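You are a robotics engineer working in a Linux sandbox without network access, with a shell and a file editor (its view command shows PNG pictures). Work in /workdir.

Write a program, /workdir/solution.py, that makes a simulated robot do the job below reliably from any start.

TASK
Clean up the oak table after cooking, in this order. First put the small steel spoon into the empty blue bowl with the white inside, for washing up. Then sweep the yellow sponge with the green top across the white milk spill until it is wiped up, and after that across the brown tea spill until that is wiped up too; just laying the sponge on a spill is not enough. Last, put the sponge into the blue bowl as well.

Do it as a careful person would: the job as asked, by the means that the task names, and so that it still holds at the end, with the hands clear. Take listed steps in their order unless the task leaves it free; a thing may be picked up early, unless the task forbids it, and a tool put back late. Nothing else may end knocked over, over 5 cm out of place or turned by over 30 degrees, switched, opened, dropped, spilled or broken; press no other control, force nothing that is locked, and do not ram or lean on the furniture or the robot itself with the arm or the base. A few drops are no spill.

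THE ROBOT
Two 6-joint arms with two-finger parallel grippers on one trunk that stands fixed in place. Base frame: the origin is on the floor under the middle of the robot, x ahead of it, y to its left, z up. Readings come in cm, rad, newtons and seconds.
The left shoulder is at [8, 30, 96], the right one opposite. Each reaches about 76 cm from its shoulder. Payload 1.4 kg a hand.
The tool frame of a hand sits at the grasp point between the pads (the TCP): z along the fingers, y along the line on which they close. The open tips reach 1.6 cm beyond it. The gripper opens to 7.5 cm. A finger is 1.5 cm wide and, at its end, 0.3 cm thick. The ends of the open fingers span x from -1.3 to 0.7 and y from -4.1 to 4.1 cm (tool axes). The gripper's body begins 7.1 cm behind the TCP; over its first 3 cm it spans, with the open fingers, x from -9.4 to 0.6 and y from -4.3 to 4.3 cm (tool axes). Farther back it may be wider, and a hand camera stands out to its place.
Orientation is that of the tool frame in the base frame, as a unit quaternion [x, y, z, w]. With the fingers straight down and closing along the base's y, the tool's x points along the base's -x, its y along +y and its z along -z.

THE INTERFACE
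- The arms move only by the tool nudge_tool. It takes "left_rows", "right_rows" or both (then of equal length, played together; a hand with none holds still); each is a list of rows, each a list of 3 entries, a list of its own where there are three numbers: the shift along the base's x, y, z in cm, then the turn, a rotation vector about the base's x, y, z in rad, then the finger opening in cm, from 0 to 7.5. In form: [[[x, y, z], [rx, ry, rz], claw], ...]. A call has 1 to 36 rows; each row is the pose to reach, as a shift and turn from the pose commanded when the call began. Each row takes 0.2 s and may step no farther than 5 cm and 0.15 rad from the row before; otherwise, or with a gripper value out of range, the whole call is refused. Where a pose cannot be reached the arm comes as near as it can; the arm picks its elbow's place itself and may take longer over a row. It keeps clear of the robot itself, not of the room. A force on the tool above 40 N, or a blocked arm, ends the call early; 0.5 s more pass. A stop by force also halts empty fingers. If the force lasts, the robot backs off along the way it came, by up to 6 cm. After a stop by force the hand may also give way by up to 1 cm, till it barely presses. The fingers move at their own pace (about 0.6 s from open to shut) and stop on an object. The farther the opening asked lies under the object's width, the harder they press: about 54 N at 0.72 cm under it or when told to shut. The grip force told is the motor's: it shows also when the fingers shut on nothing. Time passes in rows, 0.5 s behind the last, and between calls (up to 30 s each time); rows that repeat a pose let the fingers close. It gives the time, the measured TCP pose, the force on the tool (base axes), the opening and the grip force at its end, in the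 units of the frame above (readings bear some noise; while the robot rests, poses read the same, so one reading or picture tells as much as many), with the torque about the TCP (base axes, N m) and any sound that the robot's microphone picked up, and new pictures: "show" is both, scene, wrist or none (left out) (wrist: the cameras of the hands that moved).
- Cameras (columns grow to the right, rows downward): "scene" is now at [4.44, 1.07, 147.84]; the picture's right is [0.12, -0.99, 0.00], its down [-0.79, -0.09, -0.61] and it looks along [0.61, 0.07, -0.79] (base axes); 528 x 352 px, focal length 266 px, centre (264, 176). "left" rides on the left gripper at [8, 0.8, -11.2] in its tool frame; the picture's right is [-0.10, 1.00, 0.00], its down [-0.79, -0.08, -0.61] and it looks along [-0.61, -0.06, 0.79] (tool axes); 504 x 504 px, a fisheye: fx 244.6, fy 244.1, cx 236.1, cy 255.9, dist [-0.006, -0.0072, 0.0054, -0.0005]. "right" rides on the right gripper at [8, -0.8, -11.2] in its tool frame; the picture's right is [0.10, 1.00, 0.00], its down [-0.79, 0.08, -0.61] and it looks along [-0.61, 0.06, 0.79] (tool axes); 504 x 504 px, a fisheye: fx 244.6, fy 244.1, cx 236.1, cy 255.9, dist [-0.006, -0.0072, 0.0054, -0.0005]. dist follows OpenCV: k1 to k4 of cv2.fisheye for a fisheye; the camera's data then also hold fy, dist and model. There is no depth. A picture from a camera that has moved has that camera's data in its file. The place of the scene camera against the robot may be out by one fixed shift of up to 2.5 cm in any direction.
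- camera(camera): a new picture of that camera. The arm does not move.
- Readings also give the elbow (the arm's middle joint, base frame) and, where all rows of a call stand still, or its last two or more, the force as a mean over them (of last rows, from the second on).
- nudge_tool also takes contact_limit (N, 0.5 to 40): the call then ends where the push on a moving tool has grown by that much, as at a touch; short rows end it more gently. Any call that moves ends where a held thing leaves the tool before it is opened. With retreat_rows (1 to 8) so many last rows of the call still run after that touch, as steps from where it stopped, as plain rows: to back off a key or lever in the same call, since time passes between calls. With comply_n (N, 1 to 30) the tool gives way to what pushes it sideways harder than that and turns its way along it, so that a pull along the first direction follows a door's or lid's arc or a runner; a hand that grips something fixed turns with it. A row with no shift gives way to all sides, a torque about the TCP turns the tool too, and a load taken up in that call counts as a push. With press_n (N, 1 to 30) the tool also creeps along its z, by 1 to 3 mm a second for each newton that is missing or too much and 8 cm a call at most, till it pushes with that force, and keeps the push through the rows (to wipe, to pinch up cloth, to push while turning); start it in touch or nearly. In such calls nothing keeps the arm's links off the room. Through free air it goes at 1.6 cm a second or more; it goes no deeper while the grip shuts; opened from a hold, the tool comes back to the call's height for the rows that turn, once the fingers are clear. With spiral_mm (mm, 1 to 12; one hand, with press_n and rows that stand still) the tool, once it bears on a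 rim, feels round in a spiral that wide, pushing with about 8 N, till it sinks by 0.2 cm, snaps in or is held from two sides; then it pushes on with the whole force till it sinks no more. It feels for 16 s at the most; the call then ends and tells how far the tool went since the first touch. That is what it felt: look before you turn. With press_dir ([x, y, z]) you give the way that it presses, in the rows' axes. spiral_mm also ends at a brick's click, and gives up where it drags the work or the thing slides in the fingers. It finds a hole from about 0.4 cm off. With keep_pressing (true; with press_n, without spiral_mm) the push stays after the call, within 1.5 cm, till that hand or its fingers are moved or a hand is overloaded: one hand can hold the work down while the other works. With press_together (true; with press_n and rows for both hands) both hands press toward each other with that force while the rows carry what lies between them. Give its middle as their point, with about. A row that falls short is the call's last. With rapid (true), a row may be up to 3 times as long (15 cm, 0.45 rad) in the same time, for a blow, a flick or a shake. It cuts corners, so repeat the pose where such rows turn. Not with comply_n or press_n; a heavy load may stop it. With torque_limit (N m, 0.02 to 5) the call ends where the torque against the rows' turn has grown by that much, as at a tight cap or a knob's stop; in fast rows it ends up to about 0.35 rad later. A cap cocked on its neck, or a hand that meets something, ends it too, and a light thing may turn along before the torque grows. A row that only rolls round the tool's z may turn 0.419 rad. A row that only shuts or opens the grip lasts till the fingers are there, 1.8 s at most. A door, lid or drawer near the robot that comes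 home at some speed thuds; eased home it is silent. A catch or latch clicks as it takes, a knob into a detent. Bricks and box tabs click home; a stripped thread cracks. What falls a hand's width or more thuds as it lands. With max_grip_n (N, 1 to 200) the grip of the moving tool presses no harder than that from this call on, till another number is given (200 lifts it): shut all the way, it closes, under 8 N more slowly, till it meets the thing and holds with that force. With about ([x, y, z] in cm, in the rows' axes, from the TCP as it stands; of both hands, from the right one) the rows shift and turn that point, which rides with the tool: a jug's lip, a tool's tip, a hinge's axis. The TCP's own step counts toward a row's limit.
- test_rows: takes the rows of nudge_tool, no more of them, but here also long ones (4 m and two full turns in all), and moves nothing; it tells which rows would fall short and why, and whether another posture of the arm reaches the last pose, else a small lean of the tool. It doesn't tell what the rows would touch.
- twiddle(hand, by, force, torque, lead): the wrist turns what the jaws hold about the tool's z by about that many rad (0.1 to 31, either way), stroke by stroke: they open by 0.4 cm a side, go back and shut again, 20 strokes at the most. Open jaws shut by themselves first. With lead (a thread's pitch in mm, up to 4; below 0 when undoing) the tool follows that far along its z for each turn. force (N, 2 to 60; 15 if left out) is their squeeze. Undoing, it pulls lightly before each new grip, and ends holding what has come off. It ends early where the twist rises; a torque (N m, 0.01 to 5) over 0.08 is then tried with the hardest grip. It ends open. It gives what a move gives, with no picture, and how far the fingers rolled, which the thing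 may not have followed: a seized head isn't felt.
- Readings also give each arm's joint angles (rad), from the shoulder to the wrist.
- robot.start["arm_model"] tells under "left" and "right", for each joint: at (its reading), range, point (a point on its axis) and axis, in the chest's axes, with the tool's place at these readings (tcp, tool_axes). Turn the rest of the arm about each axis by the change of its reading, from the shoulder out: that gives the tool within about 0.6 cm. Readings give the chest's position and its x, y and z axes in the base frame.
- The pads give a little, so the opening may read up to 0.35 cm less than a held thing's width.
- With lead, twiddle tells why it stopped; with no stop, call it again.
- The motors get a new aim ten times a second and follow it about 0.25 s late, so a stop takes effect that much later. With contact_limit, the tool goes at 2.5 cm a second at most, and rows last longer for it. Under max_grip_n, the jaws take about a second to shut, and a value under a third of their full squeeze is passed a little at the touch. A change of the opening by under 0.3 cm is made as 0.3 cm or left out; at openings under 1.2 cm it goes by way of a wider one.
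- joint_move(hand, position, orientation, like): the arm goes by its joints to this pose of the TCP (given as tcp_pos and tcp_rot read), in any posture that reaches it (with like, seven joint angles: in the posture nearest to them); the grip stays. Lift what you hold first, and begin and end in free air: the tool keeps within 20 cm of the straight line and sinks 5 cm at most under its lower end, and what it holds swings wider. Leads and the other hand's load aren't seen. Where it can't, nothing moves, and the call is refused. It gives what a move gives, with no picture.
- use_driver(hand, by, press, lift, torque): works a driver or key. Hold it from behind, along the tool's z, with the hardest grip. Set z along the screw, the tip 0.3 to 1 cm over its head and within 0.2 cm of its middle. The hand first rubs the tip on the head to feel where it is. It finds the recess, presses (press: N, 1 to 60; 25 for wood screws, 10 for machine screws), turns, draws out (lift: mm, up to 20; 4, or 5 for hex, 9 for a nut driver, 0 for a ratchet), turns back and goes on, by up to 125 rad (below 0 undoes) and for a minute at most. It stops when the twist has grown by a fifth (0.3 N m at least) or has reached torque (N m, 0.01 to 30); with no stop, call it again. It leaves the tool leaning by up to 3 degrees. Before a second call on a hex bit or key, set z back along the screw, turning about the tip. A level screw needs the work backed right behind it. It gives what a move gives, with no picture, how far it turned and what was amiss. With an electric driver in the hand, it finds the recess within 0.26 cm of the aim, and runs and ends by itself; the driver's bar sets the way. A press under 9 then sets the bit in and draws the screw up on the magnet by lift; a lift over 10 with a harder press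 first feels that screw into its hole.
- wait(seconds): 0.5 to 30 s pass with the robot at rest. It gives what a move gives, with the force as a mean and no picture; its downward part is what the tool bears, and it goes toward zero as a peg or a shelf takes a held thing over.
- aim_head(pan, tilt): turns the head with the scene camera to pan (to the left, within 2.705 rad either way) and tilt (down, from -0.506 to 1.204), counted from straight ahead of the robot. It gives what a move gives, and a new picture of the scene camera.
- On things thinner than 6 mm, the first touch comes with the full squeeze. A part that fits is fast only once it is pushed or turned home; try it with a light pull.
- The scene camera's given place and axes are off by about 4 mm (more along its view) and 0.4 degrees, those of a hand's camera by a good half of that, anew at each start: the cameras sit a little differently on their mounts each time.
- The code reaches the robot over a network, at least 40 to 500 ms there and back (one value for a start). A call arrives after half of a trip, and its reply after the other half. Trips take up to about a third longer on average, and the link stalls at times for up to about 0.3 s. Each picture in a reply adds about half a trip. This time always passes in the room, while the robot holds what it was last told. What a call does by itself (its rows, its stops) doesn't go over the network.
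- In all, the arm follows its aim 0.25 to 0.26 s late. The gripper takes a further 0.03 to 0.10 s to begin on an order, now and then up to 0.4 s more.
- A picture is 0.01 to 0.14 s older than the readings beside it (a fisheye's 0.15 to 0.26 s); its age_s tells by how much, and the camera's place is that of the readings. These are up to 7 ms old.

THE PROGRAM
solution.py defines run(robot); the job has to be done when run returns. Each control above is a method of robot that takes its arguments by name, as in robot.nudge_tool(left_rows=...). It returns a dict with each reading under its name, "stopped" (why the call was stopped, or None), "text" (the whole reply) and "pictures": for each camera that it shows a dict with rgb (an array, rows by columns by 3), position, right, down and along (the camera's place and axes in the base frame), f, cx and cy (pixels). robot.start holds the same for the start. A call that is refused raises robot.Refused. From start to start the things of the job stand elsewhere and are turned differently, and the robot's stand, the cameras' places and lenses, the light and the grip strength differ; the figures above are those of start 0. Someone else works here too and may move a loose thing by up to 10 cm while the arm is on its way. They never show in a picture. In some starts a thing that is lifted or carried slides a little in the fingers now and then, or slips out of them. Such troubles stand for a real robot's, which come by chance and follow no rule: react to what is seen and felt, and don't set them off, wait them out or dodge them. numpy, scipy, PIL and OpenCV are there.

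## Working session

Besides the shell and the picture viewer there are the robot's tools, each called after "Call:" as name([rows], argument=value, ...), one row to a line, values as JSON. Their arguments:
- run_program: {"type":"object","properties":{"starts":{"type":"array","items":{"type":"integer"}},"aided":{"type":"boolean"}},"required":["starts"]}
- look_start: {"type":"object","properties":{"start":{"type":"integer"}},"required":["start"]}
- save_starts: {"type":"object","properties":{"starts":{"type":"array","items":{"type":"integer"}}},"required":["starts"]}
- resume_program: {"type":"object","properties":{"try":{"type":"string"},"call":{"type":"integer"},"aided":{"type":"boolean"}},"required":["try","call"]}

Start 0 reads:
time_s: 0.0
left_tcp_pos: [39.9, 30.18, 88.61]
left_tcp_rot: [0.0, 1.0, 0.0, 0.004]
left_ft_force: [-0.1, -0.6, 1.0]
left_ft_torque: [-0.01, 0.01, 0.02]
left_opening: 7.5
left_finger_force: 0.1
left_joint angles: [-0.005, 0.464, 0.0, 1.625, 1.044, 1.571, -0.005]
left_elbow: [19.8, 30.11, 119.58]
right_tcp_pos: [30.3, -30.05, 88.44]
right_tcp_rot: [0.0, 1.0, 0.003, -0.006]
right_ft_force: [0.2, 0.1, 0.1]
right_ft_torque: [-0.03, 0.03, -0.01]
right_opening: 7.5
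right_finger_force: 0.1
right_joint angles: [-0.005, 0.141, 0.0, 2.066, 0.948, 1.566, -0.003]
right_elbow: [11.71, -30.0, 122.1]
chest position: [0.01, 0.0, 96.0]
chest axes: [[1.0, 0.0, 0.0], [0.0, 1.0, 0.0], [0.0, 0.0, 1.0]]
head pan, tilt: [0.119, 0.911]
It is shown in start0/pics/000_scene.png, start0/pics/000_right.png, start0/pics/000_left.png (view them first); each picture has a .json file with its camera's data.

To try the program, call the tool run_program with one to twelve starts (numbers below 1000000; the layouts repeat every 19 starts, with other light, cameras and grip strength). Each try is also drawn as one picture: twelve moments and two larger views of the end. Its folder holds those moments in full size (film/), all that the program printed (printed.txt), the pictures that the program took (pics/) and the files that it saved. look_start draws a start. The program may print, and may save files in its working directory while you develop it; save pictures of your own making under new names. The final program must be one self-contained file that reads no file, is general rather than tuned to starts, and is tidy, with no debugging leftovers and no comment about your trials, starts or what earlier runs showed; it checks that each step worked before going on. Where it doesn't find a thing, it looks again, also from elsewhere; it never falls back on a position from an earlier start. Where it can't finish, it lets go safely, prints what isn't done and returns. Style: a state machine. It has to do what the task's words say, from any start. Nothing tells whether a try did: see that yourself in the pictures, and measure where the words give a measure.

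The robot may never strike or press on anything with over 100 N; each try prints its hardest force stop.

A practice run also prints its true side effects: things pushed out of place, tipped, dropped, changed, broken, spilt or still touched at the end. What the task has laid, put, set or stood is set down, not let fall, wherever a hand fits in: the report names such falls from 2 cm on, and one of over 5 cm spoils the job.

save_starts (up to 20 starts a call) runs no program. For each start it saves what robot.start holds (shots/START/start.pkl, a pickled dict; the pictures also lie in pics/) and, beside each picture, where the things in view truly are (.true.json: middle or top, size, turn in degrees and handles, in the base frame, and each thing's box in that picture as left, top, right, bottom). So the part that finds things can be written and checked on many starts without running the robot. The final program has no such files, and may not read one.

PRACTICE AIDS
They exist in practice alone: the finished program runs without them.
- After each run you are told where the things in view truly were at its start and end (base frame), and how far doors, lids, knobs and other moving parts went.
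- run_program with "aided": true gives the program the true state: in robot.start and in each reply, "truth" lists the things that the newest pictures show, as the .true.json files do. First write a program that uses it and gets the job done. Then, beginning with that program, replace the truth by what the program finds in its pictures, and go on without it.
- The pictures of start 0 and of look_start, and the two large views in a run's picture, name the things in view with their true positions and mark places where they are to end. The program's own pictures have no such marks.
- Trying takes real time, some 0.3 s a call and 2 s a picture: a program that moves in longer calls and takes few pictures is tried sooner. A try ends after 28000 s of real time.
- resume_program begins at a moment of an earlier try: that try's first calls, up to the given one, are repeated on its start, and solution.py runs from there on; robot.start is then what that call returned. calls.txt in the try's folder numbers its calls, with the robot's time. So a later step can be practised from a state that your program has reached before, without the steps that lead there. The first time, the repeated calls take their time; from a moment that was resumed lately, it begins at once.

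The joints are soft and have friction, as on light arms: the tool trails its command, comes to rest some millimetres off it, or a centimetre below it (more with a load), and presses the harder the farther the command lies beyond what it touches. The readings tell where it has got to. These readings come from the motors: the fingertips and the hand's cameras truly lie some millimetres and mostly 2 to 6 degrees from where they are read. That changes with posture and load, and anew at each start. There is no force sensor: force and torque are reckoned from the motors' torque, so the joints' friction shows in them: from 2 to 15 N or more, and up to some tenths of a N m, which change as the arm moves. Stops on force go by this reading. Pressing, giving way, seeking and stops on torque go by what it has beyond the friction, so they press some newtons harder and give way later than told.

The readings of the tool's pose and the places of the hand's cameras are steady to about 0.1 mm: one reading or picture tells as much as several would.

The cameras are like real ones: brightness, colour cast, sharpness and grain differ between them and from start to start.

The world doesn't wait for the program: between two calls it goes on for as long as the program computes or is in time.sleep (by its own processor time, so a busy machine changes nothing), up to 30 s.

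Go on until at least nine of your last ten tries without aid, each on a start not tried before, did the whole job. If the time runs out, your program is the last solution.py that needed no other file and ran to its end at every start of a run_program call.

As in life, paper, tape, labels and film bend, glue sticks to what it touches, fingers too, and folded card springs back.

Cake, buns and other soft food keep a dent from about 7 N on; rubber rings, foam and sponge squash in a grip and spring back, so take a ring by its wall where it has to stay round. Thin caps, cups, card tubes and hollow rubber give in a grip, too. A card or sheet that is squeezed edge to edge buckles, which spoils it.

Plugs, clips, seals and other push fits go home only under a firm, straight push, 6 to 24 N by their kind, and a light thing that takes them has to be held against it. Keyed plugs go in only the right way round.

```bash
cd /workdir; ls -laR . | head -50; cat start0/pics/*.json; nproc; python3 -V; python3 -c "import cv2, scipy, numpy; print(cv2.__version__, scipy.__version__, numpy.__version__)"; pip list 2>/dev/null
```

```text
.:
total 16
drwxr-xr-x  4 agent agent 4096 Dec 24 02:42 .
drwxr-xr-x 22 root  root  4096 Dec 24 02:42 ..
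drwxr-xr-x  2 agent agent 4096 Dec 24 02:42 pics
drwxr-xr-x  3 agent agent 4096 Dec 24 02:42 start0

./pics:
total 8
drwxr-xr-x 2 agent agent 4096 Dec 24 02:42 .
drwxr-xr-x 4 agent agent 4096 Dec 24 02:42 ..

./start0:
total 12
drwxr-xr-x 3 agent agent 4096 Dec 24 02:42 .
drwxr-xr-x 4 agent agent 4096 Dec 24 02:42 ..
drwxr-xr-x 2 agent agent 4096 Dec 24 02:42 pics

./start0/pics:
total 940
drwxr-xr-x 2 agent agent   4096 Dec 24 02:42 .
drwxr-xr-x 3 agent agent   4096 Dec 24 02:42 ..
-rw-r--r-- 1 agent agent    272 Jan  1  1970 000_left.json
-rw-r--r-- 1 agent agent 326482 Jan  1  1970 000_left.png
-rw-r--r-- 1 agent agent    271 Jan  1  1970 000_right.json
-rw-r--r-- 1 agent agent 309611 Jan  1  1970 000_right.png
-rw-r--r-- 1 agent agent    191 Jan  1  1970 000_scene.json
-rw-r--r-- 1 agent agent 300262 Jan  1  1970 000_scene.png
{"position": [31.88, 30.92, 99.69], "right": [0.0963, 0.9954, 0.0009], "down": [0.7818, -0.0761, 0.6188], "along": [0.616, -0.0589, -0.7856], "f": 244.6, "cx": 236.1, "cy": 255.9, "fy": 244.1, "dist": [-0.006, -0.0072, 0.0054, -0.0005], "model": "fisheye", "age_s": 0.199}{"position": [22.38, -30.88, 99.75], "right": [-0.0976, 0.9952, 0.0057], "down": [0.7943, 0.0745, 0.603], "along": [0.5996, 0.0633, -0.7978], "f": 244.6, "cx": 236.1, "cy": 255.9, "fy": 244.1, "dist": [-0.006, -0.0072, 0.0054, -0.0005], "model": "fisheye", "age_s": 0.23}{"position": [4.44, 1.07, 147.84], "right": [0.1183, -0.993, 0.0], "down": [-0.785, -0.0935, -0.6123], "along": [0.608, 0.0724, -0.7906], "f": 265.5, "cx": 264.0, "cy": 176.0, "age_s": 0.037}2
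Python 3.13.15
4.12.0 1.16.1 2.3.5
```

View /workdir/start0/pics/000_scene.png

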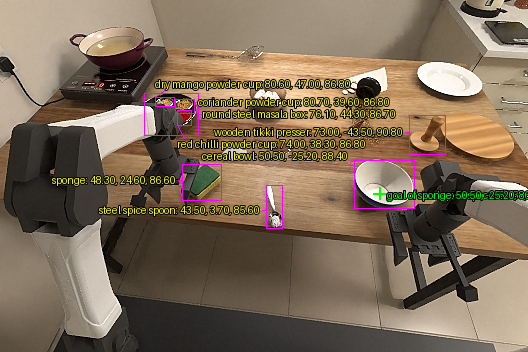

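View /workdir/start0/pics/000_right.png

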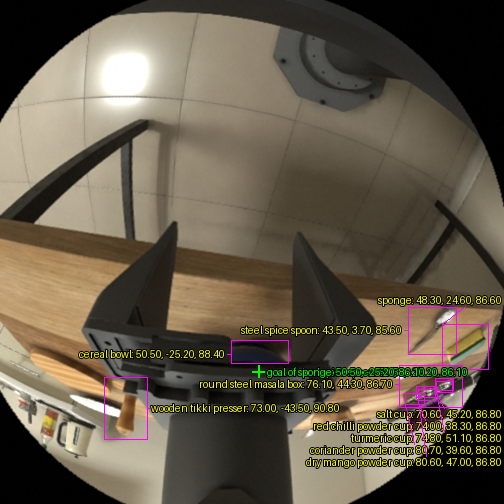

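View /workdir/start0/pics/000_left.png

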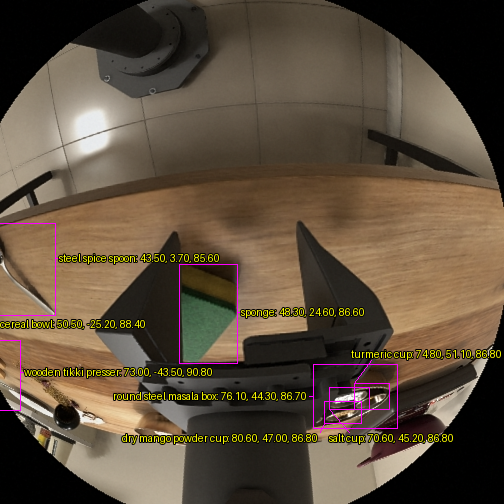

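Call:
save_starts(starts=[0,1,2,3,4,5,6,7,8,9,10,11,12,13,14,15,16,17,18])

```text
shots/0: start.pkl, pics/000_scene.true.json, pics/000_right.true.json, pics/000_left.true.json
shots/1: start.pkl, pics/000_scene.true.json, pics/000_right.true.json, pics/000_left.true.json
shots/2: start.pkl, pics/000_scene.true.json, pics/000_right.true.json, pics/000_left.true.json
shots/3: start.pkl, pics/000_scene.true.json, pics/000_right.true.json, pics/000_left.true.json
shots/4: start.pkl, pics/000_scene.true.json, pics/000_right.true.json, pics/000_left.true.json
shots/5: start.pkl, pics/000_scene.true.json, pics/000_right.true.json, pics/000_left.true.json
shots/6: start.pkl, pics/000_scene.true.json, pics/000_right.true.json, pics/000_left.true.json
shots/7: start.pkl, pics/000_scene.true.json, pics/000_right.true.json, pics/000_left.true.json
start 8: the simulator could not run this start; take another
shots/9: start.pkl, pics/000_scene.true.json, pics/000_right.true.json, pics/000_left.true.json
shots/10: start.pkl, pics/000_scene.true.json, pics/000_right.true.json, pics/000_left.true.json
shots/11: start.pkl, pics/000_scene.true.json, pics/000_right.true.json, pics/000_left.true.json
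shots/12: start.pkl, pics/000_scene.true.json, pics/000_right.true.json, pics/000_left.true.json
shots/13: start.pkl, pics/000_scene.true.json, pics/000_right.true.json, pics/000_left.true.json
shots/14: start.pkl, pics/000_scene.true.json, pics/000_right.true.json, pics/000_left.true.json
shots/15: start.pkl, pics/000_scene.true.json, pics/000_right.true.json, pics/000_left.true.json
shots/16: start.pkl, pics/000_scene.true.json, pics/000_right.true.json, pics/000_left.true.json
shots/17: start.pkl, pics/000_scene.true.json, pics/000_right.true.json, pics/000_left.true.json
shots/18: start.pkl, pics/000_scene.true.json, pics/000_right.true.json, pics/000_left.true.json
```

```bash
cd /workdir; ls shots/0 shots/0/pics; cat shots/0/pics/000_scene.true.json; python3 -c "
import pickle
s=pickle.load(open('shots/0/start.pkl','rb'))
for k,v in s.items():
    if k=='pictures':
        for c,p in v.items(): print(c,{a:(b if a!='rgb' else b.shape) for a,b in p.items()})
    else: print(k,repr(v))
"
python3 -c "
from PIL import Image
ids=[i for i in range(19) if i!=8]
for n in range(3):
    W=Image.new('RGB',(528*2*3//2,352*3*3//2))
    for k,i in enumerate(ids[n*6:n*6+6]):
        W.paste(Image.open(f'shots/{i}/pics/000_scene.png').resize((792,528),Image.LANCZOS),((k%2)*792,(k//2)*528))
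    W.save(f'/tmp/m{n}.png')
"
```

```text
shots/0:
pics
start.pkl

shots/0/pics:
000_left.json
000_left.png
000_left.true.json
000_right.json
000_right.png
000_right.true.json
000_scene.json
000_scene.png
000_scene.true.json
{"time_s": 0.0, "things": [{"name": "steel spice spoon", "centre": [43.5, 3.7, 85.6], "size": [14.0, 3.3, 1.3], "yaw": 16.0, "tilt": 0, "foot_top_z": [85.0, 86.3], "handles": [[45.9, 4.4, 85.7]], "box": [266, 185, 282, 228]}, {"name": "cereal bowl", "centre": [50.5, -25.2, 88.4], "size": [15.0, 14.8, 6.8], "yaw": -78.0, "tilt": 0, "foot_top_z": [85.0, 91.8], "box": [354, 160, 414, 208]}, {"name": "sponge", "centre": [48.3, 24.6, 86.6], "corners": [[53.7, 24.7, 85.3], [46.1, 29.5, 86.7], [42.9, 24.5, 85.3], [50.5, 19.7, 85.3]], "top_z": 88.2, "box": [182, 164, 221, 200]}, {"name": "salt cup", "centre": [70.6, 45.2, 86.8], "size": [6.5, 6.3, 2.8], "yaw": -90.0, "tilt": 0, "foot_top_z": [85.4, 88.2]}, {"name": "red chilli powder cup", "centre": [74.0, 38.3, 86.8], "size": [6.5, 6.3, 2.8], "yaw": -90.0, "tilt": 0, "foot_top_z": [85.4, 88.2], "box": [177, 110, 191, 125]}, {"name": "round steel masala box", "centre": [76.1, 44.3, 86.7], "size": [20.6, 20.6, 3.4], "yaw": -90.0, "tilt": 0, "foot_top_z": [85.0, 88.4], "box": [144, 93, 198, 135]}, {"name": "turmeric cup", "centre": [74.8, 51.1, 86.8], "size": [5.9, 5.7, 2.8], "yaw": -90.0, "tilt": 0, "foot_top_z": [85.4, 88.2]}, {"name": "coriander powder cup", "centre": [80.7, 39.6, 86.8], "size": [6.5, 6.3, 2.8], "yaw": -90.0, "tilt": 0, "foot_top_z": [85.4, 88.2], "box": [175, 99, 194, 113]}, {"name": "dry mango powder cup", "centre": [80.6, 47.0, 86.8], "size": [6.5, 6.3, 2.8], "yaw": -90.0, "tilt": 0, "foot_top_z": [85.4, 88.2], "box": [155, 97, 174, 106]}, {"name": "wooden tikki presser", "centre": [73.0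, -43.5, 90.8], "size": [9.0, 9.0, 11.6], "yaw": -90.0, "tilt": 0, "foot_top_z": [85.0, 96.6], "handles": [[73.0, -43.5, 92.5]], "box": [409, 115, 445, 154]}]}stopped None
text 'time_s: 0.0\nleft_tcp_pos: [39.9, 30.18, 88.61]\nleft_tcp_rot: [0.0, 1.0, 0.0, 0.004]\nleft_ft_force: [-0.1, -0.6, 1.0]\nleft_ft_torque: [-0.01, 0.01, 0.02]\nleft_opening: 7.5\nleft_finger_force: 0.1\nleft_joint angles: [-0.005, 0.464, 0.0, 1.625, 1.044, 1.571, -0.005]\nleft_elbow: [19.8, 30.11, 119.58]\nright_tcp_pos: [30.3, -30.05, 88.44]\nright_tcp_rot: [0.0, 1.0, 0.003, -0.006]\nright_ft_force: [0.2, 0.1, 0.1]\nright_ft_torque: [-0.03, 0.03, -0.01]\nright_opening: 7.5\nright_finger_force: 0.1\nright_joint angles: [-0.005, 0.141, 0.0, 2.066, 0.948, 1.566, -0.003]\nright_elbow: [11.71, -30.0, 122.1]\nchest position: [0.01, 0.0, 96.0]\nchest axes: [[1.0, 0.0, 0.0], [0.0, 1.0, 0.0], [0.0, 0.0, 1.0]]\nhead pan, tilt: [0.119, 0.911]'
time_s 0.0
left_tcp_pos [39.9, 30.18, 88.61]
left_tcp_rot [0.0, 1.0, 0.0, 0.004]
left_ft_force [-0.1, -0.6, 1.0]
left_ft_torque [-0.01, 0.01, 0.02]
left_opening 7.5
left_finger_force 0.1
left_joint angles [-0.005, 0.464, 0.0, 1.625, 1.044, 1.571, -0.005]
left_elbow [19.8, 30.11, 119.58]
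right_tcp_pos [30.3, -30.05, 88.44]
right_tcp_rot [0.0, 1.0, 0.003, -0.006]
right_ft_force [0.2, 0.1, 0.1]
right_ft_torque [-0.03, 0.03, -0.01]
right_opening 7.5
right_finger_force 0.1
right_joint angles [-0.005, 0.141, 0.0, 2.066, 0.948, 1.566, -0.003]
right_elbow [11.71, -30.0, 122.1]
chest position [0.01, 0.0, 96.0]
chest axes [[1.0, 0.0, 0.0], [0.0, 1.0, 0.0], [0.0, 0.0, 1.0]]
head pan, tilt [0.119, 0.911]
scene {'position': array([  4.44,   1.07, 147.84]), 'right': array([ 0.1183, -0.993 ,  0.    ]), 'down': array([-0.785 , -0.0935, -0.6123]), 'along': array([ 0.608 ,  0.0724, -0.7906]), 'f': 265.5, 'cx': 264.0, 'cy': 176.0, 'age_s': 0.037, 'rgb': (352, 528, 3)}
right {'position': array([ 22.38, -30.88,  99.75]), 'right': array([-0.0976,  0.9952,  0.0057]), 'down': array([0.7943, 0.0745, 0.603 ]), 'along': array([ 0.5996,  0.0633, -0.7978]), 'f': 244.6, 'cx': 236.1, 'cy': 255.9, 'fy': 244.1, 'dist': array([-0.006 , -0.0072,  0.0054, -0.0005]), 'model': 'fisheye', 'age_s': 0.23, 'rgb': (504, 504, 3)}
left {'position': array([31.88, 30.92, 99.69]), 'right': array([9.630e-02, 9.954e-01, 9.000e-04]), 'down': array([ 0.7818, -0.0761,  0.6188]), 'along': array([ 0.616 , -0.0589, -0.7856]), 'f': 244.6, 'cx': 236.1, 'cy': 255.9, 'fy': 244.1, 'dist': array([-0.006 , -0.0072,  0.0054, -0.0005]), 'model': 'fisheye', 'age_s': 0.199, 'rgb': (504, 504, 3)}
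arm_model {'left': {'at': [-0.00506, 0.46443, 0.0, 1.62455, 1.04371, 1.57062, -0.00454], 'range': [[-2.58309, 3.01942], [-1.53589, 2.05949], [0.0, 0.0], [0.03491, 3.05433], [-1.53589, 1.53589], [0.03491, 3.10669], [-2.05949, 2.05949]], 'point': [[6.0, 30.0, -4.09], [8.0, 30.01, 0.0], [8.0, 30.01, 0.0], [19.82, 30.07, 23.6], [44.08, 30.19, 16.68], [48.09, 30.21, 9.32], [44.18, 30.19, 5.75]], 'axis': [[0.0, 0.0, -1.0], [-0.005, 1.0, 0.0], [0.0, 0.0, 0.0], [-0.005, 1.0, 0.0], [-0.005, 1.0, 0.0], [1.0, 0.005, 0.0089], [-0.0089, 0.0001, 1.0]], 'slides': [False, False, False, False, False, False, False], 'tcp': [39.89, 30.19, -7.39], 'tool_axes': [[-1.0, -0.0004, -0.0089], [-0.0004, 1.0, -0.0001], [0.0089, -0.0001, -1.0]]}, 'right': {'at': [-0.00454, 0.1405, 0.0, 2.06577, 0.94684, 1.56626, -0.00384], 'range': [[-2.58309, 3.01942], [-1.53589, 2.05949], [0.0, 0.0], [0.03491, 3.05433], [-1.53589, 1.53589], [0.03491, 3.10669], [-2.05949, 2.05949]], 'point': [[6.0, -30.0, -4.09], [8.0, -30.01, 0.0], [8.0, -30.01, 0.0], [11.7, -30.02, 26.14], [34.98, -30.13, 16.42], [38.84, -30.15, 8.98], [34.85, -30.11, 5.5]], 'axis': [[0.0, 0.0, 1.0], [0.0045, 1.0, 0.0], [0.0, 0.0, 0.0], [0.0045, 1.0, 0.0], [0.0045, 1.0, 0.0], [-0.9999, 0.0045, 0.0116], [-0.0116, 0.0047, -0.9999]], 'slides': [False, False, False, False, False, False, False], 'tcp': [30.3, -30.05, -7.55], 'tool_axes': [[-0.9999, 0.0007, 0.0116], [0.0008, 1.0, 0.0047], [-0.0116, 0.0047, -0.9999]]}}
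```

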